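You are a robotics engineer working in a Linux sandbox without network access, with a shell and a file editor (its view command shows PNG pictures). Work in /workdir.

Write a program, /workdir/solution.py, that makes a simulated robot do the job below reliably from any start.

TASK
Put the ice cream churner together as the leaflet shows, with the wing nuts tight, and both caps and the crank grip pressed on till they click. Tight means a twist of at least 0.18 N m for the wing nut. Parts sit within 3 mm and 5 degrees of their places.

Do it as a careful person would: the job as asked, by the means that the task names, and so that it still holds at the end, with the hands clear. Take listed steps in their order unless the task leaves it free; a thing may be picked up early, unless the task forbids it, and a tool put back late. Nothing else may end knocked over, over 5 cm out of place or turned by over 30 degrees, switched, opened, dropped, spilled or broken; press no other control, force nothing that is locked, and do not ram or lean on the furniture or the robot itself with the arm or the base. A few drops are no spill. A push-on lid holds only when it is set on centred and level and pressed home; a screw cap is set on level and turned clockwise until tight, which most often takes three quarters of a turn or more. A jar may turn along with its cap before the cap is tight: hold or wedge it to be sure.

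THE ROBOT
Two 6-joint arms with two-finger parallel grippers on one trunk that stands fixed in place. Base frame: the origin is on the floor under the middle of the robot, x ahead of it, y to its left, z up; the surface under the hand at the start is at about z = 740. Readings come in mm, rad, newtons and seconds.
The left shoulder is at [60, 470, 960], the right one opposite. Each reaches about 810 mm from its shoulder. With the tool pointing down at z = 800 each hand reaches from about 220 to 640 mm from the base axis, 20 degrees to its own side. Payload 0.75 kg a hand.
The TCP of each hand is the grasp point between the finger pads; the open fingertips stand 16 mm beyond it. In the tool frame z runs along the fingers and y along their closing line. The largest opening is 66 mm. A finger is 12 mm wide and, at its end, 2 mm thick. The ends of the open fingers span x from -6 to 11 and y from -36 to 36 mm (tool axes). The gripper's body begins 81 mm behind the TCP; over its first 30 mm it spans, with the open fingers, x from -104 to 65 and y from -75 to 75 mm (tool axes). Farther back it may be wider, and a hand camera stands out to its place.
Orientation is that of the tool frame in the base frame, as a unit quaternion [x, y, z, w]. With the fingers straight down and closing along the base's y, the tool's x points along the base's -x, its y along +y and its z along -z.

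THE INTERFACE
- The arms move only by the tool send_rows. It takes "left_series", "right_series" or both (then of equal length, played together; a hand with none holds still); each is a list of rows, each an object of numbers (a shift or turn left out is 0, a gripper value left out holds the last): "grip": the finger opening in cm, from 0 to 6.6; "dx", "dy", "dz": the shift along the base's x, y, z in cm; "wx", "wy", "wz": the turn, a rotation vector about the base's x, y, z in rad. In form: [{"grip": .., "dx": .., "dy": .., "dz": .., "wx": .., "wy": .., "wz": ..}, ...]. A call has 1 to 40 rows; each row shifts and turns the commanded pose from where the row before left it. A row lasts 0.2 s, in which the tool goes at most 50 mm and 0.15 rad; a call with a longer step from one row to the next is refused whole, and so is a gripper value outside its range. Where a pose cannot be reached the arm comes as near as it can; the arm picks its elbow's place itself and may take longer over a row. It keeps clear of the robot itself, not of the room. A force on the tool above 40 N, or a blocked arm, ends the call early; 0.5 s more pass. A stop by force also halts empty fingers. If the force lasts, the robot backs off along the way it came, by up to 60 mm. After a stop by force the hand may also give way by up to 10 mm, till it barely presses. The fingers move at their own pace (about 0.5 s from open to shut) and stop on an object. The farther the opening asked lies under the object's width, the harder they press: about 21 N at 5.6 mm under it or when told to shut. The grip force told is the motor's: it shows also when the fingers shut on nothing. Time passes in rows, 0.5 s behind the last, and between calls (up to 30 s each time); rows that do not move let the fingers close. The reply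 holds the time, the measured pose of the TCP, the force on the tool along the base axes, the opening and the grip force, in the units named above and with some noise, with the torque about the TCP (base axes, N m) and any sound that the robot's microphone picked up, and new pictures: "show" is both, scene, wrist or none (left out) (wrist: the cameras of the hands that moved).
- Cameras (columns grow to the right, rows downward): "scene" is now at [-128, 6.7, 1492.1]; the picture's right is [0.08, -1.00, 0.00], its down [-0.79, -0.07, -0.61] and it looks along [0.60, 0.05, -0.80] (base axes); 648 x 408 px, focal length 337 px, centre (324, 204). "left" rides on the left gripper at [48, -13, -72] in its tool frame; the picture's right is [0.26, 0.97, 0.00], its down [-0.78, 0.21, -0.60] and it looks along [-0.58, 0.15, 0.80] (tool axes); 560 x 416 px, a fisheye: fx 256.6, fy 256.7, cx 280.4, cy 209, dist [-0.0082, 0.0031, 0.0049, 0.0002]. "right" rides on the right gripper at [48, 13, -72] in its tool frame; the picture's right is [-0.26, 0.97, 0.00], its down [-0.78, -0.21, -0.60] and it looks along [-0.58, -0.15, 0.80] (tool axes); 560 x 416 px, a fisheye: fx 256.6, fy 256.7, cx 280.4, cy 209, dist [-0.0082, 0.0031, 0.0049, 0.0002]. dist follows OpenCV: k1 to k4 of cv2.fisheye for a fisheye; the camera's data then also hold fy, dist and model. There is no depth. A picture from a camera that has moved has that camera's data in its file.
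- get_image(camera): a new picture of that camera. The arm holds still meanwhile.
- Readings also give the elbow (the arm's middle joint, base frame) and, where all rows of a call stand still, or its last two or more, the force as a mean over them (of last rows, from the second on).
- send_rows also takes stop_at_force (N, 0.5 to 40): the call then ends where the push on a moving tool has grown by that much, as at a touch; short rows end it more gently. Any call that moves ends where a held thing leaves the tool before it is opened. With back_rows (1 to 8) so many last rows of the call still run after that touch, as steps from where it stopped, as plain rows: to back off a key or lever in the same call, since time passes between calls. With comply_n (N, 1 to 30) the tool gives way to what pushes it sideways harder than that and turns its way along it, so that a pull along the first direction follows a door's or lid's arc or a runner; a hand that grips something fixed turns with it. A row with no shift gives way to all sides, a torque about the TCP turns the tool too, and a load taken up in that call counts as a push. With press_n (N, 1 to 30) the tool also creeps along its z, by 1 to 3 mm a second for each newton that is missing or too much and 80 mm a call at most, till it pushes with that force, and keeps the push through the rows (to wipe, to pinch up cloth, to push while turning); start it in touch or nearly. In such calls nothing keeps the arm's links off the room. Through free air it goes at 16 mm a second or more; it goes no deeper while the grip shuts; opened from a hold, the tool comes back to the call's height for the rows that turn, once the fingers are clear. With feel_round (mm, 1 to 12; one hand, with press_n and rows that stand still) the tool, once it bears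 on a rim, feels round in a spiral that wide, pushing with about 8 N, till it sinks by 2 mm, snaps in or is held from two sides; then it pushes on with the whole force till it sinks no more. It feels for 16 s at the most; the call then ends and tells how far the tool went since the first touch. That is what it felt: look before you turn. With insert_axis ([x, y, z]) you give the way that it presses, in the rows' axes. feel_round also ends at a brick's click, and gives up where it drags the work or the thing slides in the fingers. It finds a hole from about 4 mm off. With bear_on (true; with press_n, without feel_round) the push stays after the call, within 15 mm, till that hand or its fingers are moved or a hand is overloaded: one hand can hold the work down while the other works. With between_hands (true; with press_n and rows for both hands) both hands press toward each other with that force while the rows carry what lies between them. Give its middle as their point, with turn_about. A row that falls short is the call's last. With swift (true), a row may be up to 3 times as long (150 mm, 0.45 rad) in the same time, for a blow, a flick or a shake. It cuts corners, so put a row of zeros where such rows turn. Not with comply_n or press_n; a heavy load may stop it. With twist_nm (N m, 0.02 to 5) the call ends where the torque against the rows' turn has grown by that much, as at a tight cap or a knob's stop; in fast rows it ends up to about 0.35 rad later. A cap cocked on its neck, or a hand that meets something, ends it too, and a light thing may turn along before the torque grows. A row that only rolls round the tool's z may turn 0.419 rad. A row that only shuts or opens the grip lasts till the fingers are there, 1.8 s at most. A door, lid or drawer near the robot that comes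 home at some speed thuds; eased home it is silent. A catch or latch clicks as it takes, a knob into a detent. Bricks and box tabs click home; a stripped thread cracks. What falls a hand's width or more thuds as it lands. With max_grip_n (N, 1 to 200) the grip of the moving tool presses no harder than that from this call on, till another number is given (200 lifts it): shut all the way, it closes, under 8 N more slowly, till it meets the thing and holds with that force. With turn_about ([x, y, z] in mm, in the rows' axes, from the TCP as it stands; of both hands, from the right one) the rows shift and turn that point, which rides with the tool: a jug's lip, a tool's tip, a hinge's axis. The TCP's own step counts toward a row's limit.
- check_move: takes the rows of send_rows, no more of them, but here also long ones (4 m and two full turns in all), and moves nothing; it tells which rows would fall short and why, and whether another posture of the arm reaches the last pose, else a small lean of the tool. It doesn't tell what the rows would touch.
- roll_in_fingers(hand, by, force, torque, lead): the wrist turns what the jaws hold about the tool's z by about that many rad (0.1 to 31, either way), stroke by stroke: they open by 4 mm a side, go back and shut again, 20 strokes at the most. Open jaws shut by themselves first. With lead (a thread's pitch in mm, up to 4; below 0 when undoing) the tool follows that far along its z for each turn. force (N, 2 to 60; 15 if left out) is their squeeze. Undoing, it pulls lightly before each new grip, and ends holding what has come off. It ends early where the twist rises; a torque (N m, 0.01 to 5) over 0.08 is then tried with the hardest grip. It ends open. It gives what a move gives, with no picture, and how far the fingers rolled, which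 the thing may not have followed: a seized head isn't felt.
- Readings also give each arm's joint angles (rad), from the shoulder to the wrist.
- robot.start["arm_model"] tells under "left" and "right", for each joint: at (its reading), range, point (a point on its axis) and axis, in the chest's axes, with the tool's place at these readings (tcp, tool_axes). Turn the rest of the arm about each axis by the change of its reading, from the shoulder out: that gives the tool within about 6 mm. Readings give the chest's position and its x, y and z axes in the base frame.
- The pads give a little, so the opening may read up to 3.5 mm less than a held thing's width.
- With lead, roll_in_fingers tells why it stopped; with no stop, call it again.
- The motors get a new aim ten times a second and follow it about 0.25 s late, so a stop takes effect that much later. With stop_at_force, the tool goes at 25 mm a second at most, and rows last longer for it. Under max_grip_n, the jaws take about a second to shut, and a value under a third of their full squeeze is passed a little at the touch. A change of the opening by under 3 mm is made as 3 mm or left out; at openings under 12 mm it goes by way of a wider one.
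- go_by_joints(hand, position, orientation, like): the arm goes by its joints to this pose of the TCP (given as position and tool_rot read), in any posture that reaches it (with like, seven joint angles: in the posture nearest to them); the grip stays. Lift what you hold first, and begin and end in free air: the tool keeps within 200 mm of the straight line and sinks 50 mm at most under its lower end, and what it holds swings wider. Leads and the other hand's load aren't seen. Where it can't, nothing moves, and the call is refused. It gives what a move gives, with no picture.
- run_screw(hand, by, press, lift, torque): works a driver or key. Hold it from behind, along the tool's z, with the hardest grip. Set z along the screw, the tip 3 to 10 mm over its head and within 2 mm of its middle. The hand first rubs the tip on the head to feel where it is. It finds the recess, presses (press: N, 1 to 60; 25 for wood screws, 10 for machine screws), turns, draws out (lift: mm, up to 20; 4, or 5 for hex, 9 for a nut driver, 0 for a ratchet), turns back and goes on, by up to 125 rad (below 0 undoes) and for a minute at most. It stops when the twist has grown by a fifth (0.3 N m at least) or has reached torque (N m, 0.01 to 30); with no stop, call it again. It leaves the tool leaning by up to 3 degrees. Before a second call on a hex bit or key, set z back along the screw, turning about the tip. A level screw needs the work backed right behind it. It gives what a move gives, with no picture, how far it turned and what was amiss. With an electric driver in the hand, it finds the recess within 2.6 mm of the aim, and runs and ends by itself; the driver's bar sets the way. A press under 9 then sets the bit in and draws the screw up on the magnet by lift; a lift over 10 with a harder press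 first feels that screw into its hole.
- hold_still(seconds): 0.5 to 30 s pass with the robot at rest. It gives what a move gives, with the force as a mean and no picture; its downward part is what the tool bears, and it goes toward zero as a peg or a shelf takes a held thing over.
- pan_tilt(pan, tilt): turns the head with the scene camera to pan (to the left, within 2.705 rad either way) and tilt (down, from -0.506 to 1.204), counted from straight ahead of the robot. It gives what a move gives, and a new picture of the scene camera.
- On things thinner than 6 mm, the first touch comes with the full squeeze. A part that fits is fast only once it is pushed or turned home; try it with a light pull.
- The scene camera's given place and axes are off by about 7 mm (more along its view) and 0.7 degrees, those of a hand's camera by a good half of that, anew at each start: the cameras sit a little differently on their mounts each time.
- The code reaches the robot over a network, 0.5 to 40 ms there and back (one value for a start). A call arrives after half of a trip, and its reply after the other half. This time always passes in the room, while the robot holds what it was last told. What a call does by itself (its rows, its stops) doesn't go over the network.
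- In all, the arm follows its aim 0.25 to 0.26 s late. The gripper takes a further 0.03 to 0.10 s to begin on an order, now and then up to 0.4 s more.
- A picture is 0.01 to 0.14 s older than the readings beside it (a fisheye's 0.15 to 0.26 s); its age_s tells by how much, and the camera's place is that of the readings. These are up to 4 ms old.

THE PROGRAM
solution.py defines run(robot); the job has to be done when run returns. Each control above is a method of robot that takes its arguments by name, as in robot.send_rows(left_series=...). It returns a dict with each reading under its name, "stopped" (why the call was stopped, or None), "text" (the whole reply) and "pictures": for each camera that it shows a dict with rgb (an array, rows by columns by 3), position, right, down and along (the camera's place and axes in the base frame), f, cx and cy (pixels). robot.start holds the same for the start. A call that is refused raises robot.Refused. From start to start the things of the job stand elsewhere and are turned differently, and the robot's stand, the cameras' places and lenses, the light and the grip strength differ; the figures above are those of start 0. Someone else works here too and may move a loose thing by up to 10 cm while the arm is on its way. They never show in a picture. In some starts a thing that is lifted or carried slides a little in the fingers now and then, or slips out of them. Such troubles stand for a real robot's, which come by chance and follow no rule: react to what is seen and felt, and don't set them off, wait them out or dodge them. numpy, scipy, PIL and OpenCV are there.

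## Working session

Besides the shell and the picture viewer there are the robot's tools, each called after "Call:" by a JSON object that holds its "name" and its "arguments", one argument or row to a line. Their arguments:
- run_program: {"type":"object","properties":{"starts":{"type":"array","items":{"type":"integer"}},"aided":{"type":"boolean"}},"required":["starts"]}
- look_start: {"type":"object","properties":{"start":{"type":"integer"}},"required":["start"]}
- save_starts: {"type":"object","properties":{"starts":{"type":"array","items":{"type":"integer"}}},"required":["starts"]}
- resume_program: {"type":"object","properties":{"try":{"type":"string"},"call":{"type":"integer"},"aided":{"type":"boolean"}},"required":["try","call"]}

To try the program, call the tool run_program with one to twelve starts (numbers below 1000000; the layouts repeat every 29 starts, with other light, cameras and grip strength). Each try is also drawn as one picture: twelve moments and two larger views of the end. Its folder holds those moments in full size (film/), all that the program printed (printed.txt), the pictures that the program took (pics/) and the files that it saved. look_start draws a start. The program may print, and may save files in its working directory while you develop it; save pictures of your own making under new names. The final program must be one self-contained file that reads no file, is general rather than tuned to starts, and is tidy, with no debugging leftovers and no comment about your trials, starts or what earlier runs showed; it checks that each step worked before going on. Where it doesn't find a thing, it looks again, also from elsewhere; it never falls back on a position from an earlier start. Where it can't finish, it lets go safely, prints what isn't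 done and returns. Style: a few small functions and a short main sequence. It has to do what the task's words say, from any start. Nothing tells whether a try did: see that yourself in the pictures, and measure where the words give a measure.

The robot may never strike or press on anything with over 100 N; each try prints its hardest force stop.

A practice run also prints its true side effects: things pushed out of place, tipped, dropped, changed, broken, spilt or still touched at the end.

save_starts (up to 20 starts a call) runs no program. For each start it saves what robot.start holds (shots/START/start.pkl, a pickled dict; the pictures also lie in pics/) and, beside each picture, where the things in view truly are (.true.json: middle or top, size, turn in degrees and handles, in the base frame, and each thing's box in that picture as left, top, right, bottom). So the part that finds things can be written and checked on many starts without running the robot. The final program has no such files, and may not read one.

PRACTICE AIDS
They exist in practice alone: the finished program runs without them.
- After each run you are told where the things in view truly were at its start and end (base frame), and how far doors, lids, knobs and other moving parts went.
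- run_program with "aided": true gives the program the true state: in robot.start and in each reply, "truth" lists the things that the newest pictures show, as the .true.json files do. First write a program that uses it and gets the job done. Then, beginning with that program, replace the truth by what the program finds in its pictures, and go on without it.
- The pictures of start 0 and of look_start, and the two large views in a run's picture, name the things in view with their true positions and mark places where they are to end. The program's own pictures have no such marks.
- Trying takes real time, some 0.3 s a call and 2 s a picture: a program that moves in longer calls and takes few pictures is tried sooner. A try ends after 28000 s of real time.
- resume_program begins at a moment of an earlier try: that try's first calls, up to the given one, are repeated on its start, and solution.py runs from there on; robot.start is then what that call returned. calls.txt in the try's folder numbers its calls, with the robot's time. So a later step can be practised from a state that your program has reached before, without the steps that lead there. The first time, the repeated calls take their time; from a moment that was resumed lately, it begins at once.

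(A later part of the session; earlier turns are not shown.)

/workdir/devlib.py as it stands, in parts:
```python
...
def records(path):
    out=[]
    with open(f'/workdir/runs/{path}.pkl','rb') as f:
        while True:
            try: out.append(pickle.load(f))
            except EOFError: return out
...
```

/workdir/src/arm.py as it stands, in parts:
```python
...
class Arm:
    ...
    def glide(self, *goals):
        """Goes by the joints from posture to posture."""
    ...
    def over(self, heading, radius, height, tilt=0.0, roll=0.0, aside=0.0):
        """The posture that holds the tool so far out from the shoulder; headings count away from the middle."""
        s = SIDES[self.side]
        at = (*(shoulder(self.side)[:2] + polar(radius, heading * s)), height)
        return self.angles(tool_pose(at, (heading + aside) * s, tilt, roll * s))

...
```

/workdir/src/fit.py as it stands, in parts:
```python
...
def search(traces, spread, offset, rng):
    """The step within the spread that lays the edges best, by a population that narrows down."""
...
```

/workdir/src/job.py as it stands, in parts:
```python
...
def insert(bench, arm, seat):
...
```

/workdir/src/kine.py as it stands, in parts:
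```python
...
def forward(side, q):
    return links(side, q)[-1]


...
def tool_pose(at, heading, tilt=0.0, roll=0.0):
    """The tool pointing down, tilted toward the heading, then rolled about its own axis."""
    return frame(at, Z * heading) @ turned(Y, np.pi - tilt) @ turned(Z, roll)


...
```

```bash
cd /workdir; cat src/things.py src/tune.py src/fit.py
```

```text
from fit import *
from parts import *


# ---------------------------------------------------------------- finding the parts

Kind = namedtuple("Kind", "count tint period starts lean")
KINDS = {
    "tub": Kind(1, "wood", np.pi, 8, 0), "pack": Kind(4, "blue", 2 * np.pi, 6, 0),
    "large gear": Kind(1, "brass", 2 * np.pi, 1, 0), "lid": Kind(1, "white", 0, 1, 0),
    "bridge": Kind(1, "red", 2 * np.pi, 4, 0), "can": Kind(1, "dark", 0, 1, 0),
    "dasher": Kind(1, "white", np.pi / 2, 3, 0), "small gear": Kind(1, "brass", np.pi / 2, 1, 0),
    "rest": Kind(1, "wood", np.pi, 4, 0), "grip": Kind(1, "wood", 0, 2, np.pi / 2),
    "white cap": Kind(1, "white", 0, 1, 0), "black cap": Kind(1, "dark", 0, 1, 0),
    "nut": Kind(2, "steel", np.pi, 8, 1.69)}
ALIKE = {"large gear": quarters(32), "small gear": quarters(12)[:3], "grip": [np.eye(4), frame(Z * 45, X * np.pi)]}
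CELL = 4.0
GROUND = lattice((100, -800), (1000, 900), CELL)


class Thing:
    def __init__(self, kind, pose):
        self.kind, self.shape, self.pose, self.seated, self.votes = kind, SHAPES[kind], pose, False, 0

    @property
    def middle(self):
        return apply(self.pose, self.shape.middle)

    def freedom(self, shift, swing):
        """The spread of its pose as it lies on the table."""
        loose = {"bridge": 0.5, "nut": 0.3}.get(self.kind, 0)
        spins = KINDS[self.kind].period or lean_of(self.pose) > 0.5
        spread = np.diag([shift, shift, shift * loose, swing * loose, swing * loose, swing * bool(spins)])
        return about(self.middle - self.pose[:3, 3]) @ spread[:, spread.any(0)]


def orient(views, thing, others=()):
    """Chooses among the poses in which a thing looks nearly alike, by the last of its solids, which tells them apart."""
    if thing.kind not in ALIKE:
        return
    sign, votes = Shape(thing.shape.solids[-1], spacing=0.5), np.zeros(len(ALIKE[thing.kind]))
    for i, turn in enumerate(ALIKE[thing.kind]):
        pose = thing.pose @ turn
        if thing.kind == "grip":
            pose = Fit(views, sign, pose, (1, 1, 0.5, 0, 0, 0), others, wide=False).pose
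        for view in views:
            trace = Trace(view, sign, pose, [(thing.shape, pose), *others], 2000)
            if len(trace.index):
                votes[i] += (trace.misfits(1.2)[1] - 0.2) @ trace.lengths
    best = (thing.votes + votes).argmax()
    print("   votes", np.sort(votes)[::-1][:3].round(), votes[0].round(), best)
    thing.pose, thing.votes = thing.pose @ ALIKE[thing.kind][best], np.roll(thing.votes + votes, -best)


def solids(things, but=None):
    return [(t.shape, t.pose) for t in things if t is not but]


def on_plan(plan, points):
    """What a plan of the ground holds at these points."""
    return sample(plan, (points[..., 1::-1] - GROUND[0, 0, ::-1]) / CELL)


class Table:
    """A plan of the table: where it is bare, and where it is open, that is clear of the leaflet."""

    def __init__(self, views):
        seen = np.sort([sample(v.colour("table") * v.clear, v.pixels(level(GROUND, TABLE))) for v in views], 0)
        self.bare = seen[-1 - len(views) // 8:].mean(0)
        bare = cv2.morphologyEx(np.uint8(self.bare > 0.4), cv2.MORPH_OPEN, np.ones((5, 5)))
        outline = max(cv2.findContours(bare, cv2.RETR_EXTERNAL, cv2.CHAIN_APPROX_SIMPLE)[0], key=cv2.contourArea)
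        self.top = cv2.fillConvexPoly(bare * 0, cv2.convexHull(outline), 1)
        hidden = (1 - bare) * (GROUND[..., 0] > 560) * np.maximum.accumulate(self.top)
        self.leaflet = cv2.morphologyEx(hidden, cv2.MORPH_OPEN, np.ones((10, 85)), borderValue=0)
        self.leaflet = np.maximum.accumulate(cv2.dilate(self.leaflet, np.ones((5, 25))) * hidden)
        self.open = cv2.erode(self.top * (1 - self.leaflet), np.ones((3, 3)))


def unexplained(view, table, things):
    """Which pixels show neither the room nor the robot nor one of these things."""
    free = view.clear * on_plan(table.open, view.on_level(lattice((0, 0), view.clear.shape, 1)[..., ::-1], TABLE))
    for thing in things:
        for solid in thing.shape.solids:
            pixels = view.pixels(apply(thing.pose, solid.ends[:, 0]))
            if abs(pixels).max() < 1500:
                cv2.fillConvexPoly(free, cv2.convexHull(np.int32(pixels)), 0)
    return np.float32(cv2.erode(free, np.ones((3, 3))))


def guesses(views, table, kind, known):
    """Poses on the table in which a thing of that kind would cover its colour, the best first."""
    shape, rng = SHAPES[kind], np.random.default_rng(0)
    body = shape.filling[:60] if kind != "can" else level(np.r_[circle(38, 12), circle(15, 4)], 114)
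    lying = turned(X, KINDS[kind].lean)
    height = TABLE - apply(lying, shape.points)[:, 2].min() + 12 * (kind == "bridge")
    lying = frame((*-apply(lying, body).mean(0)[:2], height)) @ lying
    body, outline = apply(lying, body), apply(lying, shape.points)
    ring = outline[(outline[:, :2] @ circle(1, 12).T).argmax(0)] + level(circle(7, 12), 0)
    masks = [unexplained(view, table, known) for view in views]
    layers = [np.dstack([view.colour(KINDS[kind].tint) * mask, mask]) for view, mask in zip(views, masks)]

    def paint(points):
        like, seen = sum(sample(layer, view.pixels(points)) for view, layer in zip(views, layers)).T
        return (like / (seen + 0.3 * np.sqrt(len(views)))).T

    def merit(places):
        turns, shifts = Rotation.from_rotvec(places[:, 2:] * -Z).as_matrix(), level(places[:, None, :2], 0)
        return paint(body @ turns + shifts).mean(1) * (0.1 + on_plan(table.bare, ring @ turns + shifts).mean(1))

    size = np.linalg.norm(body[:, :2], axis=1).mean()
    heat = cv2.GaussianBlur(paint(level(GROUND, body[:, 2].mean())), (0, 0), size / CELL / 2) * table.open
    peaks = np.argwhere((heat == cv2.dilate(heat, np.ones((int(size / 3) + 5,) * 2))) & (heat > 0.04))
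    found = []
    for cell in peaks[np.argsort(-heat[tuple(peaks.T)])][:8]:
        places = np.c_[GROUND[tuple(cell)] + rng.normal(0, 2 + size / 4, (300, 2)), rng.uniform(0, 7, 300)]
        places = np.repeat(places[np.argsort(-merit(places))[:10]], 20, 0) + rng.normal(0, (2, 2, 0.1), (200, 3))
        merits = merit(places)
        found.append((merits.max(), upright(*places[merits.argmax()], 0) @ lying))
    return sorted(found, key=lambda guess: -guess[0])


def best_views(views, thing, count):
    """The views that show most of the thing."""
    points = apply(thing.pose, thing.shape.filling[:30])
    shown = [sample(v.clear, v.pixels(points)).mean() ** 2 / norm(v.pose[:3, 3] - thing.middle) for v in views]
    return [views[i] for i in np.argsort(shown)[::-1][:count]]


def settle(views, thing, others, shift, swing, starts=1):
    """Fits a thing to the views, from so many turns about its middle, and tells how well it fits."""
    views, fits = best_views(views, thing, 4), []
    for angle in np.arange(starts) * (2 * np.pi if KINDS[thing.kind].lean else KINDS[thing.kind].period) / starts:
        start = Thing(thing.kind, frame(thing.middle, Z * angle) @ frame(-thing.middle) @ thing.pose)
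        fits.append(Fit(views, thing.shape, start.pose, start.freedom(shift, swing), solids(others, thing)))
    best = max(fits, key=lambda fit: fit.score)
    thing.pose, thing.score = best.pose, best.score
    return best.score


def find(views, table, kind, known):
    """One more thing of a kind, or None if the views show none."""
    options, tried = guesses(views, table, kind, known), []
    for merit, pose in options:
        if merit > 0.4 * options[0][0] and not any(thing.score > 0.52 for _, thing in tried):
            thing = Thing(kind, pose)
            tried.append((merit * settle(views, thing, known, 8, 0.25, KINDS[kind].starts) ** 3, thing))
    thing = max(tried, key=lambda pair: pair[0], default=(0, None))[1]
    return thing if thing and thing.score > 0.3 else None
from things import *
from arm import *


# ---------------------------------------------------------------- calibration

ERRORS = np.array([0.05] * 6 + [3, 3, 3, 0.006, 0.006, 0.001])
SURVEY = [(0.15, 290, 1000, 0, -0.3, 0), (0.05, 420, 1030, 0.35, 0.5, 0), (-0.45, 440, 1010, 0.35, 1.2, -0.9),
          (-0.5, 340, 980, 0, 2.5, 0), (-0.75, 520, 1040, 0.5, 0, 0), (-0.85, 450, 990, 0.35, -1.3, 1.2),
          (-1.1, 500, 980, 0.15, -0.4, 0), (-0.7, 360, 1020, 0.25, -2.4, -1.4)]
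WANDER = np.repeat([0.8, 0.003], 3)


def find_mount(arm, views):
    """Finds how the camera sits on the hand, from the edges of the open fingers."""
    plain = [View(view.picture, camera_mount(arm.side)) for view in views]
    knuckles = [(fingers(OPEN, tuple(KNUCKLE)), np.eye(4))]
    fit = Fit(plain, fingers(OPEN), np.eye(4), camera_spread(plain[0], np.eye(4), 4, 0.007), knuckles)
    arm.mount = inv(fit.pose) @ camera_mount(arm.side)


def align(view, things, shift, swing):
    """Corrects the pose of a view by the things in it."""
    group = Shape(*[Placed(solid, thing.pose) for thing in things for solid in thing.shape.solids], spacing=3)
    fit = Fit(view, group, np.eye(4), camera_spread(view, np.eye(4), shift, swing))
    view.pose = inv(fit.pose) @ view.pose


def calibrate(arms, views, things):
    """Adjusts the arms' errors, the views' poses and the things' poses to each other."""
    sizes = [12] * len(arms) + [6] * len(views) + [t.freedom(1, 1).shape[1] for t in things]
    slot = dict(zip(arms + views + things, np.split(np.eye(sum(sizes)), np.cumsum(sizes))))
    traces = [(v, t, Trace(v, t.shape, t.pose, solids(things, t), 120)) for v in views for t in things]
    for reach in (3, 3, 2, 2, 1.5, 1.2):
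        terms = [(slot[arm], np.diag(ERRORS ** -2), -arm.errors / ERRORS ** 2) for arm in arms]
        for view in views:
            rows, weights = slot[view], np.repeat([8, 0.012], 3) ** -2
            miss = gap(view.pose, View.stated(view.picture))
            if view.arm:
                side, q = view.arm.side, view.q + view.arm.offsets
                joints = about(forward(side, q)[:3, 3] - view.pose[:3, 3]) @ jacobian(side, q)
                rows = rows - np.c_[joints, about(shoulder(side) - view.pose[:3, 3])] @ slot[view.arm]
                miss = gap(view.pose, view.arm.pose(view.q) @ view.arm.mount)
                weights = WANDER ** -2 / (1 + norm(miss / WANDER) ** 2 / 25)
            terms.append((rows, np.diag(weights), weights * miss))
        for view, thing, trace in traces:
            if len(trace.index) > 11:
                trace.move_to(thing.pose)
                known, pull = trace.evidence(reach)
                depth = np.r_[thing.middle - view.pose[:3, 3], 0, 0, 0] * 0.03
                blind = np.eye(6) - np.outer(known @ depth, depth) / (depth @ known @ depth + 8)
                known, pull = blind @ known, blind @ pull
                carried = about(view.pose[:3, 3] - thing.pose[:3, 3]) @ slot[view]
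                terms.append((thing.freedom(1, 0.02) @ slot[thing] - carried, known / 8, pull / 8))
        step = np.linalg.solve(sum(rows.T @ known @ rows for rows, known, _ in terms) + np.eye(sum(sizes)) / 100,
                               sum(rows.T @ pull for rows, _, pull in terms))
        for arm in arms:
            arm.correct(arm.errors + slot[arm] @ step)
        for view in views:
            view.pose = nudged(view.pose, slot[view] @ step)
        for thing in things:
            thing.pose = nudged(thing.pose, thing.freedom(1, 0.02) @ slot[thing] @ step)


def find_all(views, table, kinds, things):
    for kind in kinds:
        while sum(thing.kind == kind for thing in things) < KINDS[kind].count:
            thing = find(views, table, kind, things)
            if not thing:
                break
            things.append(thing)
    return things


def understand(arms, scene, views):
    """Calibrates the arms by the things in their pictures, and gives the table and the things."""
    things = [t for t in find_all([scene], Table([scene]), list(KINDS)[:5], []) if t.score > 0.47]
    for arm in arms:
        find_mount(arm, [view for view in views if view.arm is arm][:3])
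    for swing in (0.05, 0.012):
        for view in views:
            view.pose = view.arm.pose(view.q) @ view.arm.mount
            align(view, things, 100 * swing + 3, swing)
        calibrate(arms, [scene] + views, things)
    for view in views:
        view.pose = view.arm.pose(view.q) @ view.arm.mount
    table = Table([scene] + views)
    things = find_all([scene] + views, table, KINDS, [])
    for thing in things:
        orient(best_views(views, thing, 6), thing, solids(things, thing))
    calibrate(arms, [scene] + views, things)
    return Table([scene] + views), things


def survey(robot, arms):
    """Looks the table over with the head and with both hands."""
    views = []
    for arm in arms:
        arm.glide(arm.home())
    scene = View(robot.pan_tilt(pan=0, tilt=0.9)["pictures"]["scene"])
    for arm in arms:
        for stance in SURVEY:
            arm.glide(arm.over(*stance))
            views.append(arm.look())
        arm.glide(arm.home())
    return understand(arms, scene, views)
from view import *


# ---------------------------------------------------------------- fitting shapes to pictures

BINS = 8


def edge_maps(view):
    """Edge strength by direction, at the blurs 4, 2 and 1 px."""
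    if view.maps is None:
        gx, gy = (cv2.Sobel(view.tone, -1, i, 1 - i) / 8 for i in (1, 0))
        xx, xy, yy = (gx * gx).sum(2), (gx * gy).sum(2), (gy * gy).sum(2)
        strength = np.sqrt(xx + yy) + 1e-6
        layers = []
        for c, s in polar(1, np.arange(BINS) * np.pi / BINS):
            aligned = np.float32((c * c * xx + 2 * c * s * xy + s * s * yy) / strength ** 2) ** 4
            layers.append(aligned * strength ** 2 / (strength ** 2 + 0.15) * view.clear)
        sharp = np.stack(layers, -1)
        view.maps = {1: sharp - 0.5 * cv2.blur(sharp, (9, 9))}
        for blur in (2, 4):
            wide = cv2.dilate(view.maps[1], np.ones((blur + 1, blur + 1)))
            view.maps[blur] = cv2.GaussianBlur(wide, (0, 0), blur * 0.6)
    return view.maps


class Trace:
    """The visible edge points of a posed shape, and how their pixels move with the pose."""

    def __init__(self, view, shape, pose, others=(), most=400):
        self.view, self.index = view, visible_edges(view, shape, pose, others, most)
        self.local, self.pieces = shape.points[self.index], shape.pieces[self.index]
        self.move_to(pose)

    def move_to(self, pose):
        points = apply(pose, self.local)
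        self.pixels, self.normals, self.lengths = across(self.view, points, self.pieces @ pose[:3, :3].T)
        self.weights = np.minimum(self.lengths, 2 * np.median(self.lengths) if len(points) else 1)
        self.weights /= self.weights.sum() + 1e-9
        arms = points - pose[:3, 3]
        shifts = np.array([np.broadcast_to(e, arms.shape) for e in (X, Y, Z)] + [np.cross(e, arms) for e in (X, Y, Z)])
        self.motion = (self.view.pixels(points + 1e-3 * shifts) - self.pixels) / 1e-3
        self.slopes = np.einsum("knj,nj->nk", self.motion, self.normals)

    def scores(self, steps, blur):
        """How well the edges lie on the picture's after each of these steps."""
        maps = edge_maps(self.view)[blur]
        spots = np.float32(steps) @ np.float32(self.motion.reshape(6, -1)) + np.float32(self.pixels.ravel() + 0.5)
        columns = np.clip(spots[:, 0::2], 0, maps.shape[1] - 1).astype(np.int32)
        rows = np.clip(spots[:, 1::2], 0, maps.shape[0] - 1).astype(np.int32)
        bins = np.round(np.arctan2(self.normals[:, 1], self.normals[:, 0]) * BINS / np.pi).astype(np.int32) % BINS
        return maps.take((rows * maps.shape[1] + columns) * BINS + bins) @ np.float32(self.weights)

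    def misfits(self, reach):
        """For each point the offset of the nearest good edge, and the trust in it."""
        offsets, slope = contrast(self.view, self.pixels, self.normals, reach + 1)
        a, b, c = slope[:, :-2], slope[:, 1:-1], slope[:, 2:]
        places = offsets[1:-1] + 0.25 * (a - c) / np.minimum(a - 2 * b + c, -1e-6)
        trust = ((b > a) & (b >= c)) * b ** 2 / (b ** 2 + 0.1) / (1 + (2 * places / reach) ** 2) ** 2
        best = np.arange(len(trust)), trust.argmax(1)
        return places[best], trust[best]

    def evidence(self, reach):
        """What the edges tell about a step of the pose: the two sides of its normal equations."""
        misfit, trust = self.misfits(reach)
        weighted = self.slopes.T * trust * self.weights * 300
        return weighted @ self.slopes, weighted @ misfit


def search(traces, spread, offset, rng):
    """The step within the spread that lays the edges best, by a population that narrows down."""
    stiffness = sum((t.slopes @ spread).T * t.weights @ (t.slopes @ spread) for t in traces) / len(traces)
    reach = np.sqrt(np.trace(stiffness))
    crowd = rng.standard_normal((int(np.clip(reach * 250, 600, 4000)), spread.shape[1])) * 1.2 - offset
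    crowd[0] = 0
    for blur, jitter in ((4, 2.5), (4, 1.5), (2, 1.2), (2, 0.8), (1, 0.6), (1, 0.3))[0 if reach > 4 else 2:]:
        merit = sum(t.scores(crowd @ spread.T, blur) for t in traces) * 100 - ((crowd + offset) ** 2).sum(1) / 2
        best = crowd[np.argsort(-merit)[:len(crowd) // 12]]
        shape = np.linalg.cholesky(np.linalg.inv(stiffness / jitter ** 2 + 4 * np.eye(len(stiffness))))
        crowd = np.r_[best, np.repeat(best, 10, 0) + rng.standard_normal((10 * len(best), len(shape))) @ shape.T]
    return crowd[0]


class Fit:
    """The pose of a shape as one or more views show it.

    The spread says how far the guess may be off: six deviations, or the columns of a matrix.
    """

    def __init__(self, views, shape, guess, spread, others=(), wide=True):
        views = views if isinstance(views, list) else [views]
        spread = np.diag(spread)[:, np.array(spread) > 0] if np.ndim(spread) == 1 else spread
        self.pose, self.score, self.seen, self.known = guess, 0.0, 0, np.zeros((6, 6))
        offset, rng = np.zeros(spread.shape[1]), np.random.default_rng(0)
        for reaches in ((), (), (2.5, 2), (1.5, 1.2, 1.2))[0 if wide else 2:]:
            traces = [t for t in (Trace(v, shape, self.pose, others) for v in views) if len(t.index) > 11]
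            if not traces:
                return
            if not reaches:
                offset = offset + search(traces, spread, offset, rng)
                self.pose = nudged(guess, spread @ offset)
            for reach in reaches:
                offset = offset + self.refine(traces, spread, offset, reach)
                self.pose = nudged(guess, spread @ offset)
                for trace in traces:
                    trace.move_to(self.pose)
        self.score = np.mean([t.misfits(2.0)[1] @ t.weights for t in traces])
        self.seen, self.strain = sum(len(t.index) for t in traces), norm(offset)

    def refine(self, traces, spread, offset, reach):
        self.known, pull = map(sum, zip(*(trace.evidence(reach) for trace in traces)))
        return np.linalg.solve(spread.T @ self.known @ spread + np.eye(len(offset)), spread.T @ pull - offset)


def camera_spread(view, pose, shift, swing):
    """The spread of a thing's seeming pose when the camera's own is unsure."""
    arm = pose[:3, 3] - view.pose[:3, 3]
    return np.array([np.r_[e * shift, 0, 0, 0] for e in (X, Y, Z)]
                    + [np.r_[np.cross(e, arm), e] * swing for e in (X, Y, Z)]).T
```

```bash
cd /workdir; cat src/shapes.py src/view.py; cat v.py; ls runs runs/026_start5
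```

```text
from geom import *


# ---------------------------------------------------------------- shapes

class Solid:
    """An outline that is either swept along z or spun about z, with its edges."""

    CELL = 0.25

    def __init__(self, outline, heights=None, place=np.eye(4), hollow=False):
        self.outline, self.heights, self.place = np.array(outline, float), heights, place
        self.hollow, self.raster = hollow, None
        side = unit(np.roll(self.outline, -1, 0) - self.outline)
        normals = side[:, ::-1] * (1, -1)
        ends, faces, sharp = self.swept(normals) if heights else self.spun(normals)
        self.ends, self.faces, self.sharp = apply(place, ends), faces @ place[:3, :3].T, sharp

    def swept(self, normals):
        low, high = (np.c_[self.outline, np.full(len(normals), z)] for z in self.heights)
        out = np.c_[normals, np.zeros(len(normals))]
        before, up = np.roll(out, 1, 0), np.tile(Z, (len(out), 1))
        ends = [(high, np.roll(high, -1, 0)), (low, np.roll(low, -1, 0)), (low, high)]
        faces = [(out, up), (out, -up), (out, before)]
        sharp = np.r_[np.ones(2 * len(out), bool), (out * before).sum(1) < 0.85]
        keep = len(out) if self.heights[0] == self.heights[1] else None
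        return (np.concatenate(ends, 1).swapaxes(0, 1)[:keep],
                np.concatenate([(up, up)] if keep else faces, 1).swapaxes(0, 1), sharp[:keep])

    def spun(self, normals, count=48):
        angles = np.arange(count) * 2 * np.pi / count
        half = np.pi / count

        def ring(point, shift=0.0):
            return np.c_[polar(point[0], angles + shift), np.full(count, point[1])]

        ends, faces, sharp = [], [], []
        for i, (a, b) in enumerate(zip(self.outline, np.roll(self.outline, -1, 0))):
            if a[0] > 0:
                ends.append((ring(a), ring(a, 2 * half)))
                faces.append((ring(normals[i], half), ring(normals[i - 1], half)))
                sharp += [normals[i] @ normals[i - 1] < 0.85] * count
            if a[0] + b[0] > 0 and abs(normals[i, 0]) > 0.1:
                ends.append((ring(a), ring(b)))
                faces.append((ring(normals[i], half), ring(normals[i], -half)))
                sharp += [False] * count
        return (np.concatenate(ends, 1).swapaxes(0, 1), np.concatenate(faces, 1).swapaxes(0, 1),
                np.array(sharp))

    def holds(self, points):
        """Which of the points lie inside."""
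        corner = self.outline.min(0) - 1
        if self.raster is None:
            cells = np.round((self.outline - corner) / self.CELL).astype(np.int32)
            self.raster = cv2.fillPoly(np.zeros(cells.max(0)[::-1] + 3, np.uint8), [cells], 1) > 0
        p = apply(inv(self.place), points)
        flat = p[..., :2] if self.heights else np.stack([np.hypot(p[..., 0], p[..., 1]), p[..., 2]], -1)
        cell = np.clip((flat - corner) / self.CELL + 0.5, 0, np.array(self.raster.shape[::-1]) - 1).astype(int)
        inside = self.raster[cell[..., 1], cell[..., 0]]
        if self.heights:
            inside &= (p[..., 2] > self.heights[0]) & (p[..., 2] < self.heights[1])
        return inside

    def blocks(self, points, eye):
        """Which of the points it hides from the eye."""
        low, high = self.ends.min((0, 1)), self.ends.max((0, 1))
        rays = unit(eye - points) + 1e-9
        a, b = (low - points) / rays, (high - points) / rays
        near, far = np.maximum(np.minimum(a, b).max(1), 1.5), np.maximum(a, b).min(1)
        hit = far > near
        if hit.any():
            steps = np.linspace(near[hit], far[hit], int(np.clip((far - near).max() / 1.0, 8, 120)))
            hit[hit] = self.holds(points[hit] + steps[..., None] * rays[hit]).any(0)
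        return hit


class Hull(Solid):
    """The convex solid around some corners."""

    def __init__(self, corners):
        hull = ConvexHull(corners)
        self.planes, normals = hull.equations, hull.equations[:, :3]
        pairs = [(i, j, np.delete(hull.simplices[i], k)) for i, near in enumerate(hull.neighbors)
                 for k, j in enumerate(near) if i < j and normals[i] @ normals[j] < 0.999]
        self.ends = np.array([hull.points[ends] for _, _, ends in pairs])
        self.faces = np.array([normals[[i, j]] for i, j, _ in pairs])
        self.sharp = self.faces.prod(1).sum(1) < 0.85

    def holds(self, points):
        return (points @ self.planes[:, :3].T + self.planes[:, 3] < 0).all(-1)


class Placed:
    """A solid moved to a pose."""

    def __init__(self, solid, pose):
        self.solid, self.back = solid, inv(pose)
        self.ends, self.faces, self.sharp = apply(pose, solid.ends), solid.faces @ pose[:3, :3].T, solid.sharp

    def blocks(self, points, eye):
        return self.solid.blocks(apply(self.back, points), apply(self.back, eye))


def spun(*profile, at=(0, 0)):
    """A turned piece from (radius, height) corners, outside upward first."""
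    return Solid(profile, place=frame((*at, 0)))


def rod(radius, low, high, at=(0, 0), tip=0.0):
    top = [(radius, high - tip), (radius - tip, high)] if tip else [(radius, high)]
    return spun((0, low), (radius, low), *top, (0, high), at=at)


def box(x0, x1, y0, y1, z0, z1, place=np.eye(4)):
    return Solid([(x0, y0), (x1, y0), (x1, y1), (x0, y1)], (z0, z1), place)


def mark(outline, z):
    """A line on an upward face, such as the rim of a hole."""
    return Solid(outline, (z, z))


class Shape:
    """Solids that make up one thing, with points strewn along their edges."""

    def __init__(self, *solids, spacing=1.5):
        self.solids = solids
        self.ends, faces, sharp = (np.concatenate([getattr(s, key) for s in solids])
                                   for key in ("ends", "faces", "sharp"))
        lengths = np.linalg.norm(self.ends[:, 1] - self.ends[:, 0], axis=1)
        counts = np.ceil(lengths / spacing).astype(int)
        self.edge = edge = np.repeat(np.arange(len(counts)), counts)
        self.share = (np.arange(len(edge)) - (np.cumsum(counts) - counts)[edge] + 0.5) / counts[edge]
        along = (self.ends[:, 1] - self.ends[:, 0])[edge]
        self.points = self.ends[edge, 0] + along * self.share[:, None]
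        self.pieces = along / counts[edge, None]
        self.faces, self.sharp = faces[edge], sharp[edge]
        self.spacing, self.middle = spacing, (self.points.min(0) + self.points.max(0)) / 2

    def holds(self, points):
        return np.any([solid.holds(points) for solid in self.solids], 0)

    @cached_property
    def filling(self):
        """Points all through its body, in random order."""
        grid = lattice(self.points.min(0) + 0.6, self.points.max(0), self.spacing * 1.2).reshape(-1, 3)
        return np.random.default_rng(0).permutation(grid[self.holds(grid)])

    def blocks(self, points, eye):
        hidden = np.zeros(len(points), bool)
        for solid in self.solids:
            hidden[~hidden] = solid.blocks(points[~hidden], eye)
        return hidden

    def showing(self, eye):
        """The indices of the edge points that face the eye."""
        facing = np.einsum("nkj,nj->nk", self.faces, eye - self.points) > 0
        return np.flatnonzero(np.where(self.sharp, facing.any(1), facing[:, 0] != facing[:, 1]))
from shapes import *


# ---------------------------------------------------------------- pictures

TINTS = {  # log red/green, log blue/green and log green against the table top: mean and scatter
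    "table": ((0, 0, 0), (0.09, 0.07, 1.2)), "wood": ((0.66, -0.4, -0.15), (0.17, 0.15, 0.6)),
    "blue": ((-0.44, 0.38, -0.2), (0.2, 0.12, 0.6)), "red": ((1.35, -0.05, -0.7), (0.35, 0.15, 0.6)),
    "brass": ((0.42, -0.24, 0.45), (0.13, 0.08, 0.45)), "white": ((0.36, 0, 0.65), (0.13, 0.08, 0.3)),
    "steel": ((0.32, 0.03, 0.2), (0.13, 0.08, 0.7)), "dark": ((0.36, 0.02, -0.65), (0.13, 0.08, 0.35))}


class View:
    """One picture, with its lens and the pose of its camera."""

    def __init__(self, picture, pose=None):
        self.picture, self.rgb, self.likeness, self.maps = picture, picture["rgb"], {}, None
        self.focal = np.array([picture["f"], picture.get("fy", picture["f"])])
        self.centre = np.array([picture["cx"], picture["cy"]]) - 0.5
        self.dist = picture.get("dist")
        self.pose, self.arm = self.stated(picture) if pose is None else pose, None
        self.tone = cv2.GaussianBlur(np.sqrt(self.rgb.astype(np.float32) + 8), (0, 0), 0.6)
        self.clear = np.ones(self.rgb.shape[:2], np.uint8)
        if self.dist is not None:
            self.clear = cv2.circle(self.clear * 0, tuple(self.centre.astype(int)), 272, 1, -1)

    @staticmethod
    def stated(picture):
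        axes = Rotation.from_matrix(np.array([picture[k] for k in ("right", "down", "along")]).T)
        return frame(picture["position"], axes.as_matrix())

    def bend(self, angle):
        return angle * (1 + sum(k * angle ** (2 * i + 2) for i, k in enumerate(self.dist)))

    def pixels(self, points):
        p = apply(inv(self.pose), points)
        if self.dist is None:
            return p[..., :2] / np.maximum(p[..., 2:], 1e-3) * self.focal + self.centre
        side = np.maximum(np.hypot(p[..., :1], p[..., 1:2]), 1e-9)
        return p[..., :2] / side * self.bend(np.arctan2(side, p[..., 2:])) * self.focal + self.centre

    def rays(self, pixels):
        p = (np.asarray(pixels, float) - self.centre) / self.focal
        side = np.maximum(np.linalg.norm(p, axis=-1, keepdims=True), 1e-9)
        angle = np.arctan(side) if self.dist is None else side * side / self.bend(side)
        return np.concatenate([p / side * np.sin(angle), np.cos(angle)], -1) @ self.pose[:3, :3].T

    def cover(self, points, border=5):
        """Marks the outline around these points as not clear."""
        outline = cv2.convexHull(np.int32(np.round(self.pixels(points))))
        cv2.polylines(cv2.fillConvexPoly(self.clear, outline, 0), [outline], True, 0, border)
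        self.maps = None

    def colour(self, tint):
        """How much each pixel looks like that tint, from 0 to 1."""
        if tint not in self.likeness:
            red, green, blue = cv2.split(np.log(cv2.GaussianBlur(np.float32(self.rgb), (0, 0), 0.7) + 4))
            colours = np.dstack([red - green, blue - green, green])
            near = colours[(self.clear > 0) & (green > 3.7)][::7]
            top = np.array([-0.32, -0.09, 0])
            for width in (0.25, 0.15, 0.1, 0.07):
                top = np.median(np.r_[near[np.linalg.norm((near - top)[:, :2], axis=1) < width], [top]], 0)
            mean, scatter = np.float32(TINTS[tint])
            self.likeness[tint] = np.exp(-(((colours - np.float32(top) - mean) / scatter) ** 2).sum(2) / 2)
        return self.likeness[tint]

    def on_level(self, pixels, z):
        """Where these pixels meet the level plane at height z."""
        rays = self.rays(pixels)
        return self.pose[:3, 3] + rays * (z - self.pose[2, 3]) / np.minimum(rays[..., 2:], -0.02)


def sample(image, pixels):
    spots = np.float32(pixels).reshape(-1, pixels.shape[-2], 2)
    values = cv2.remap(image, spots, None, cv2.INTER_LINEAR, borderMode=cv2.BORDER_CONSTANT)
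    return values.reshape(pixels.shape[:-1] + image.shape[2:])


def visible_edges(view, shape, pose, others=(), most=500):
    """The indices of the edge points of a posed shape that the view shows."""
    eye = apply(inv(pose), view.pose[:3, 3])
    index = shape.showing(eye)
    index = index[sample(view.clear, view.pixels(apply(pose, shape.points[index]))) > 0] if len(index) else index
    index = index[::1 + len(index) // (2 * most)]
    for other, place in [(shape, pose), *others]:
        there = inv(place) @ pose
        lifted = shape.points[index] + 0.45 * unit(shape.faces[index].sum(1))
        index = index[~other.blocks(apply(there, lifted), apply(there, eye))]
    return index[::1 + len(index) // most]


def across(view, points, pieces):
    """Pixels of edge points, the directions across their edges and the pixel lengths they stand for."""
    pixels = view.pixels(points)
    along = view.pixels(points + pieces) - pixels
    return pixels, unit(along)[:, ::-1] * (1, -1), np.linalg.norm(along, axis=1)


def contrast(view, pixels, normals, reach, step=0.5):
    """How sharply the picture changes across each edge, at offsets from -reach to reach."""
    offsets = np.arange(-reach - step, reach + 1.5 * step, step)
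    line = pixels[:, None] + normals[:, None] * offsets[:, None]
    side = normals[:, None, ::-1] * (1, -1)
    tones = sum(sample(view.tone, line + side * s) for s in (-1.2, 0, 1.2)) / 3
    slope = np.linalg.norm(tones[:, 2:] - tones[:, :-2], axis=2) / (2 * step)
    return offsets[1:-1], slope * (sample(view.clear, line[:, 1:-1]) > 0)
# v.py RUN KINDS CALLS... : overlay of the believed poses on logged views
from devlib import *
from calib import draw,sheet
from job import *
V=views(sys.argv[1]); kinds=sys.argv[2].split(',')
if len(sys.argv)<4: print([(n,v.held) for n,v in V.items()]); sys.exit()
ims=[]
for n in sys.argv[3:]:
    v=V[int(n)]; items=[]
    T=[(k,p) for k,p in v.things if k==kinds[0]]
    k,p=min(T,key=lambda t:norm(t[1][:3,3]-v.tool[:3,3]))
    if v.held==k: p=v.tool@inv(v.hold)
    items=[(SHAPES[k],p)]
    A=v.pixels(apply(p,SHAPES[k].points)); c=(A.min(0)+A.max(0))/2; r=(A.max(0)-A.min(0)).max()/2+int(os.environ.get('PAD',25)); size=int(os.environ.get('SIZE',520))
    items+=[(SHAPES[k],v.tool@inv(v.hold) if v.held==k else p) for k,p in v.things if k in kinds[1:]]
    s=size/(2*r); lo=c-r
    im=cv2.warpAffine(v.rgb[...,::-1].copy(),np.array([[s,0,-lo[0]*s],[0,s,-lo[1]*s]]),(size,size),flags=cv2.INTER_CUBIC)
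    if not os.environ.get('RAW'):
      for (S,p),col in zip(items,[(255,0,255),(0,255,255),(0,255,0),(255,255,0),(0,0,255)]*5):
        for q in v.pixels(apply(p,S.points[visible_edges(v,S,p,[o for o in items if o[1] is not p],3000)])): cv2.circle(im,tuple(np.round((q-lo)*s*16).astype(int)),12,col,-1,cv2.LINE_AA,4)
    cv2.putText(im,n,(4,14),0,0.5,(0,255,255),1); ims.append(im)
sheet(ims,cols=min(3,len(ims)))
runs:
002_start1
004_start0
005_start0
006_start5
007_start5
008_start5
009_start34
009_start5
010_start0
011_start0
012_start0
013_start0
014_start0
015_start0
015_start1
015_start10
015_start11
015_start13
015_start2
015_start3
015_start4
015_start6
015_start7
015_start8
015_start9
016_start13
017_start5
018_start5
019_start5
020_start5
021_start5
022_start5
023_start5
024_start5
025_start5
026_start5

runs/026_start5:
calls.txt
film
film.png
pics
printed.txt
sends.pkl
solution.py
views.pkl
```

```bash
cd /workdir; head -12 runs/026_start5/printed.txt; tail -20 runs/026_start5/calls.txt | cut -c1-200; cat > tmp/q.py <<'E'
from devlib import *
from job import *
for r in records('026_start5/sends'): print(r['n'],r['side'],len(r['aims']),r['q0'],r['q'],r['aims'][-1],r['stopped'])
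E
PYTHONPATH=/workdir python3 tmp/q.py
```

```text
carry nut right 6.49 [287.43 -88.61 746.13]
  see nut 0.81 [-0.41  0.13  0.82  0.71  0.28  0.54]
  shut 32.3 34 [ 0.46 -0.17 -0.64] None
  hold 0.76 [ 0.09 -0.21 -0.18  0.5  -0.2  -1.26]
  hold 0.75 [ 0.19 -0.23  0.39 -1.09  0.04  0.49]
Traceback (most recent call last):
  File "solution.py", line 8, in run
    fit_part(bench,kind); save(robot,kind.split()[0]+str(i),bench)
273 654.3 s send_rows
274 655.1 s send_rows
275 656.4 s send_rows
276 658.2 s send_rows
277 659.3 s send_rows
278 660.1 s send_rows
279 663.7 s send_rows
280 671.1 s send_rows
281 671.8 s send_rows
282 673.5 s send_rows
283 675.1 s send_rows
284 677.2 s send_rows
285 679.3 s send_rows
286 681.5 s send_rows
287 683.6 s send_rows
288 684.8 s send_rows
289 686.3 s send_rows
290 687.1 s send_rows
291 691.7 s send_rows
292 692.5 s send_rowsTraceback (most recent call last):
  File "/workdir/tmp/q.py", line 2, in <module>
    from job import *
  File "/workdir/src/job.py", line 1, in <module>
    from bench import *
  File "/workdir/src/bench.py", line 1, in <module>
    from plan import *
  File "/workdir/src/plan.py", line 1, in <module>
    from things import *
  File "/workdir/src/things.py", line 1, in <module>
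    from fit import *
  File "/workdir/src/fit.py", line 1, in <module>
    from view import *
  File "/workdir/src/view.py", line 1, in <module>
    from shapes import *
  File "/workdir/src/shapes.py", line 1, in <module>
    from geom import *
  File "/workdir/src/geom.py", line 4, in <module>
    import cv2
ModuleNotFoundError: No module named 'cv2'
```

```bash
cd /workdir; echo $PYTHONPATH; cp tmp/q.py q.py; python3 q.py
```

```text
279 right 2 [ 1.15  0.65  1.04 -0.01  1.39 -0.71] [ 1.15  0.65  1.04 -0.01  1.39 -0.71] [ 1.15  0.62  1.02 -0.    1.39 -0.71] None
280 right 34 [ 1.15  0.65  1.04 -0.01  1.39 -0.71] [ 0.74  0.68  1.67  0.73  1.09 -2.19] [ 0.74  0.66  1.65  0.73  1.1  -2.19] None
281 right 1 [ 0.74  0.68  1.67  0.73  1.09 -2.19] [ 0.74  0.68  1.67  0.73  1.09 -2.19] [ 0.74  0.66  1.65  0.73  1.1  -2.19] None
282 right 2 [ 0.74  0.68  1.67  0.73  1.09 -2.19] [ 0.74  0.68  1.66  0.73  1.09 -2.19] [ 0.74  0.66  1.65  0.73  1.1  -2.19] None
283 right 5 [ 0.74  0.68  1.66  0.73  1.09 -2.19] [ 0.74  0.73  1.66  0.76  1.07 -2.25] [ 0.74  0.72  1.64  0.76  1.07 -2.25] None
284 right 8 [ 0.74  0.73  1.66  0.76  1.07 -2.25] [ 0.74  0.76  1.65  0.76  1.05 -2.27] [ 0.73  0.76  1.64  0.77  1.06 -2.27] None
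285 right 8 [ 0.74  0.76  1.65  0.76  1.05 -2.27] [ 0.74  0.76  1.65  0.76  1.05 -2.27] [ 0.73  0.76  1.65  0.77  1.06 -2.27] None
286 right 8 [ 0.74  0.76  1.65  0.76  1.05 -2.27] [ 0.74  0.77  1.66  0.77  1.05 -2.27] [ 0.73  0.76  1.65  0.77  1.06 -2.27] None
287 right 8 [ 0.74  0.77  1.66  0.77  1.05 -2.27] [ 0.74  0.77  1.66  0.76  1.05 -2.27] [ 0.73  0.76  1.65  0.77  1.06 -2.26] None
288 right 2 [ 0.74  0.77  1.66  0.76  1.05 -2.27] [ 0.74  0.77  1.66  0.77  1.05 -2.27] [ 0.73  0.76  1.65  0.77  1.06 -2.26] None
289 right 5 [ 0.74  0.77  1.66  0.77  1.05 -2.27] [ 0.74  0.72  1.66  0.74  1.09 -2.22] [ 0.74  0.69  1.65  0.75  1.1  -2.22] None
290 right 1 [ 0.74  0.72  1.66  0.74  1.09 -2.22] [ 0.74  0.72  1.66  0.74  1.09 -2.22] [ 0.74  0.69  1.65  0.75  1.1  -2.22] None
291 right 37 [ 0.74  0.72  1.66  0.74  1.09 -2.22] [ 1.08  0.48  2.01 -0.13  1.08 -1.28] [ 1.39  0.4   2.33 -0.91  0.92 -0.45] None
292 right 1 [ 1.08  0.48  2.01 -0.13  1.08 -1.28] [ 1.09  0.47  2.02 -0.14  1.07 -1.27] [ 1.39  0.4   2.33 -0.91  0.92 -0.45] None
```

```bash
cd /workdir; cat > q.py <<'E'
from devlib import *
from job import *
R=records('026_start5/sends')
for r in R[-2:]: print(r['text']); print()
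r=R[-2]
for q in r['aims']: print(q, forward('right',q)[:3,3])
E
python3 q.py
```

```text
t: 691.7
left_position: [316.5, 539.7, 1080.9]
left_tool_rot: [-0.195, 0.98, -0.042, 0.018]
left_wrist_force: [-0.3, 0.0, 0.0]
left_moment: [0.04, 0.0, 0.05]
left_opening: 66.0
left_grip_force: 0.0
left_joint angles: [-0.332, -0.325, 0.0, 1.841, 0.087, 1.602, 0.063]
left_elbow: [23.0, 457.0, 1263.1]
right_position: [217.1, -224.2, 780.0]
right_tool_rot: [0.918, -0.331, 0.029, 0.215]
right_wrist_force: [4.3, 5.1, -3.6]
right_moment: [-0.08, 0.08, -0.01]
right_opening: 32.3
right_grip_force: 31.7
right_joint angles: [1.082, 0.475, 0.0, 2.014, -0.133, 1.079, -1.281]
right_elbow: [149.2, -302.1, 1200.0]
right hand out of reach, approached as far as the arm can: row 19 (row 19: the arm would meet the robot's body; short by 9.0 mm and 0.087 rad)
right joints allow a turn about the tool's z of: [0.0, -1.047]
chest position: [-0.2, 0.2, 960.1]
chest axes: [[1.0, 0.0, 0.0], [0.0, 1.0, 0.0], [0.0, 0.0, 1.0]]
head pan, tilt: [0.002, 0.902]

t: 692.5
left_position: [316.5, 539.7, 1080.9]
left_tool_rot: [-0.195, 0.98, -0.042, 0.018]
left_wrist_force: [0.3, -0.2, -1.0]
left_mean force: [-0.13, 0.45, 0.01]
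left_moment: [-0.01, 0.01, -0.01]
left_opening: 66.0
left_grip_force: 0.1
left_joint angles: [-0.332, -0.325, 0.0, 1.841, 0.087, 1.602, 0.063]
left_elbow: [23.0, 457.0, 1263.1]
right_position: [216.9, -224.1, 780.1]
right_tool_rot: [0.919, -0.33, 0.033, 0.214]
right_wrist_force: [3.8, 5.7, -3.8]
right_mean force: [3.92, 5.66, -4.44]
right_moment: [-0.09, 0.1, 0.02]
right_opening: 32.3
right_grip_force: 31.6
right_joint angles: [1.086, 0.473, 0.0, 2.018, -0.138, 1.075, -1.274]
right_elbow: [147.9, -301.9, 1200.0]
right joints allow a turn about the tool's z of: [0.0, -1.047]
chest position: [-0.2, 0.2, 960.1]
chest axes: [[1.0, 0.0, 0.0], [0.0, 1.0, 0.0], [0.0, 0.0, 1.0]]
head pan, tilt: [0.002, 0.902]

[ 0.74  0.67  1.65  0.74  1.12 -2.21] [295.23 -92.32 799.05]
[ 0.74  0.63  1.65  0.74  1.16 -2.21] [292.91 -91.38 818.94]
[ 0.74  0.61  1.65  0.74  1.18 -2.21] [291.56 -91.18 828.86]
[ 0.74  0.61  1.65  0.73  1.18 -2.2 ] [290.79 -92.36 827.98]
[ 0.75  0.61  1.66  0.72  1.18 -2.18] [284.47 -95.18 824.79]
[ 0.76  0.6   1.67  0.7   1.17 -2.16] [280.73 -98.24 822.06]
[ 0.77  0.6   1.68  0.66  1.17 -2.12] [ 275.11 -102.95  818.72]
[ 0.79  0.59  1.7   0.62  1.16 -2.08] [ 268.38 -109.09  814.75]
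[ 0.81  0.58  1.72  0.57  1.16 -2.03] [ 260.9  -116.67  810.35]
[ 0.83  0.57  1.75  0.51  1.15 -1.96] [ 253.07 -125.65  805.77]
[ 0.86  0.56  1.77  0.45  1.14 -1.89] [ 245.29 -135.92  801.25]
[ 0.88  0.54  1.8   0.38  1.14 -1.82] [ 237.98 -147.28  797.05]
[ 0.92  0.53  1.83  0.3   1.13 -1.74] [ 231.51 -159.45  793.39]
[ 0.95  0.51  1.87  0.22  1.12 -1.65] [ 226.16 -172.08  790.46]
[ 0.98  0.5   1.9   0.13  1.11 -1.56] [ 222.15 -184.76  788.4 ]
[ 1.02  0.48  1.94  0.05  1.1  -1.47] [ 219.55 -197.06  787.31]
[ 1.05  0.47  1.97 -0.04  1.09 -1.37] [ 218.34 -208.55  787.18]
[ 1.09  0.45  2.01 -0.13  1.08 -1.28] [ 218.39 -218.87  788.  ]
[ 1.12  0.43  2.05 -0.22  1.07 -1.18] [ 219.46 -227.74  789.65]
[ 1.16  0.42  2.08 -0.31  1.06 -1.09] [ 221.28 -234.97  792.  ]
[ 1.19  0.4   2.12 -0.39  1.05 -1.  ] [ 223.54 -240.5   794.88]
[ 1.22  0.39  2.15 -0.47  1.04 -0.91] [ 225.95 -244.4   798.12]
[ 1.25  0.37  2.18 -0.55  1.03 -0.83] [ 228.27 -246.82  801.53]
[ 1.28  0.36  2.21 -0.62  1.03 -0.76] [ 230.3  -247.97  804.94]
[ 1.31  0.35  2.24 -0.69  1.02 -0.69] [ 231.96 -248.13  808.21]
[ 1.33  0.34  2.26 -0.75  1.01 -0.63] [ 233.18 -247.58  811.22]
[ 1.35  0.33  2.28 -0.8   1.01 -0.57] [ 234.   -246.61  813.88]
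[ 1.37  0.32  2.3  -0.84  1.   -0.53] [ 234.49 -245.46  816.12]
[ 1.38  0.32  2.32 -0.87  1.   -0.49] [ 234.73 -244.35  817.9 ]
[ 1.39  0.31  2.33 -0.89  1.   -0.47] [ 234.82 -243.43  819.19]
[ 1.39  0.31  2.33 -0.91  0.99 -0.45] [ 234.83 -242.84  819.96]
[ 1.4   0.31  2.33 -0.91  0.99 -0.45] [ 234.83 -242.63  820.22]
[ 1.4   0.35  2.33 -0.91  0.97 -0.45] [ 232.52 -245.64  807.35]
[ 1.4   0.39  2.33 -0.91  0.93 -0.45] [ 228.74 -245.98  792.76]
[ 1.4   0.41  2.33 -0.91  0.91 -0.45] [ 226.73 -246.39  785.5 ]
[ 1.4   0.41  2.33 -0.91  0.91 -0.45] [ 226.73 -246.39  785.5 ]
[ 1.39  0.4   2.33 -0.91  0.92 -0.45] [ 228.36 -242.46  788.9 ]
```

View /workdir/runs/026_start5/film.png

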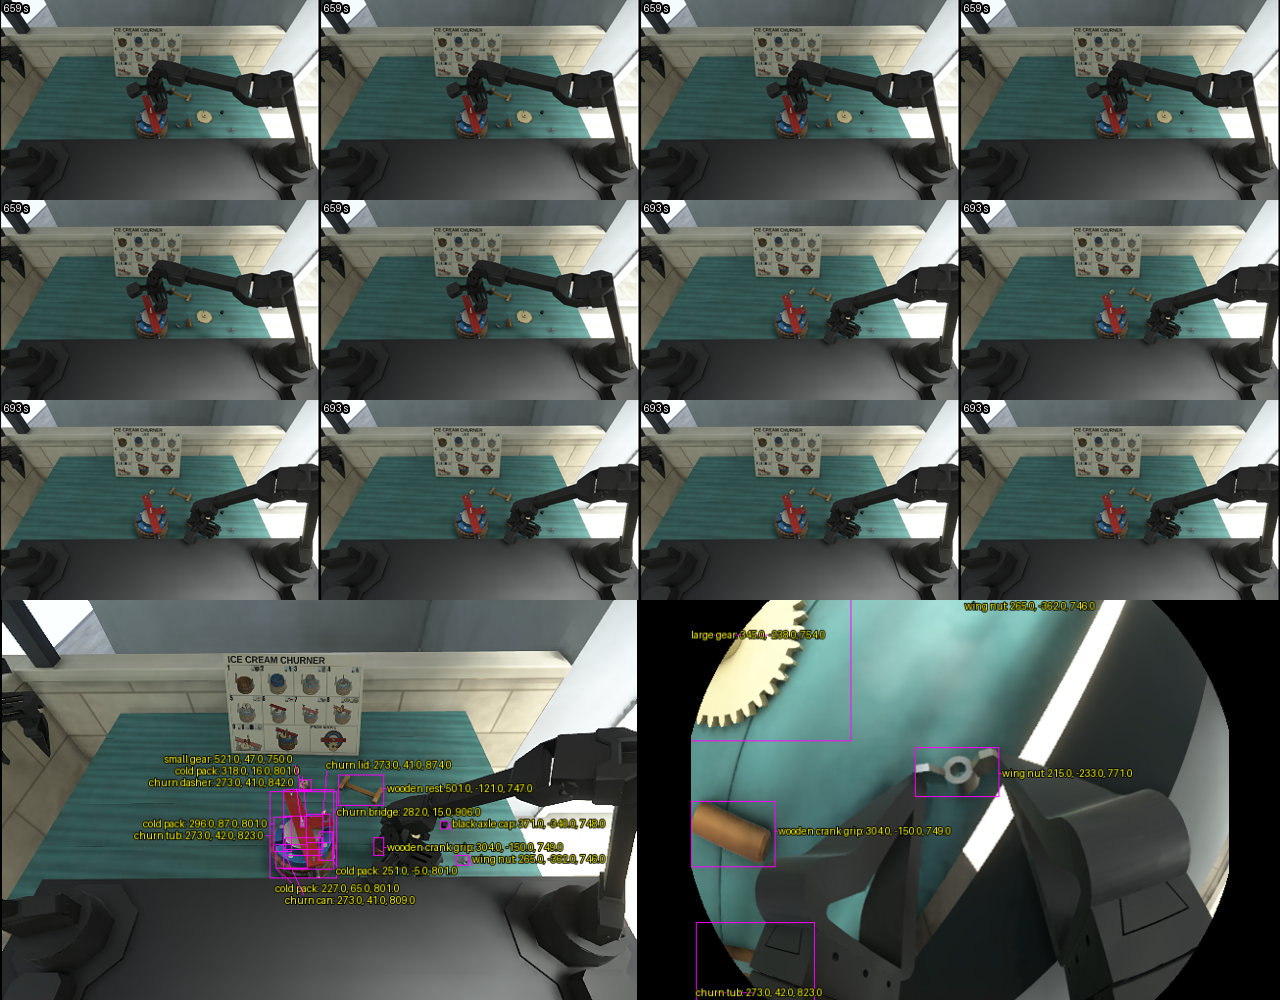

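```bash
cd /workdir; cat > solution.py <<'E'
import sys; sys.path.insert(0,'/workdir')
from devlib import *
from job import *
import re
def run(robot):
    arm=Arm(robot,'right'); arm.glide(arm.over(0.0,330,1050))
    start=forward('right',arm.aim); out=[]
    first=True
    for y in (-100,-330):
      for yaw in (0,1.57,3.0):
        for z in (750,790,830,880,940):
            mid=tool_pose((330,y,1000),yaw*0.5); a=tool_pose((330,y,z),yaw)
            poses=[start,mid,a]+[tool_pose((330-7*k,y,z),yaw) for k in range(1,37)]
            rows=[dict(zip(("dx","dy","dz","wx","wy","wz"),gap(p,q)*np.repeat([0.1,1],3))) for p,q in zip(poses,poses[1:])]
            r=robot.check_move(right_series=rows)
            if first: print(r); first=False
            t=r['text']; m=re.search(r'rows? (\d+)',t)
            print(y,yaw,z,m and 330-7*(int(m[1])-2),t[:170].replace('\n',' '))
E
```

```text
(no output)
```

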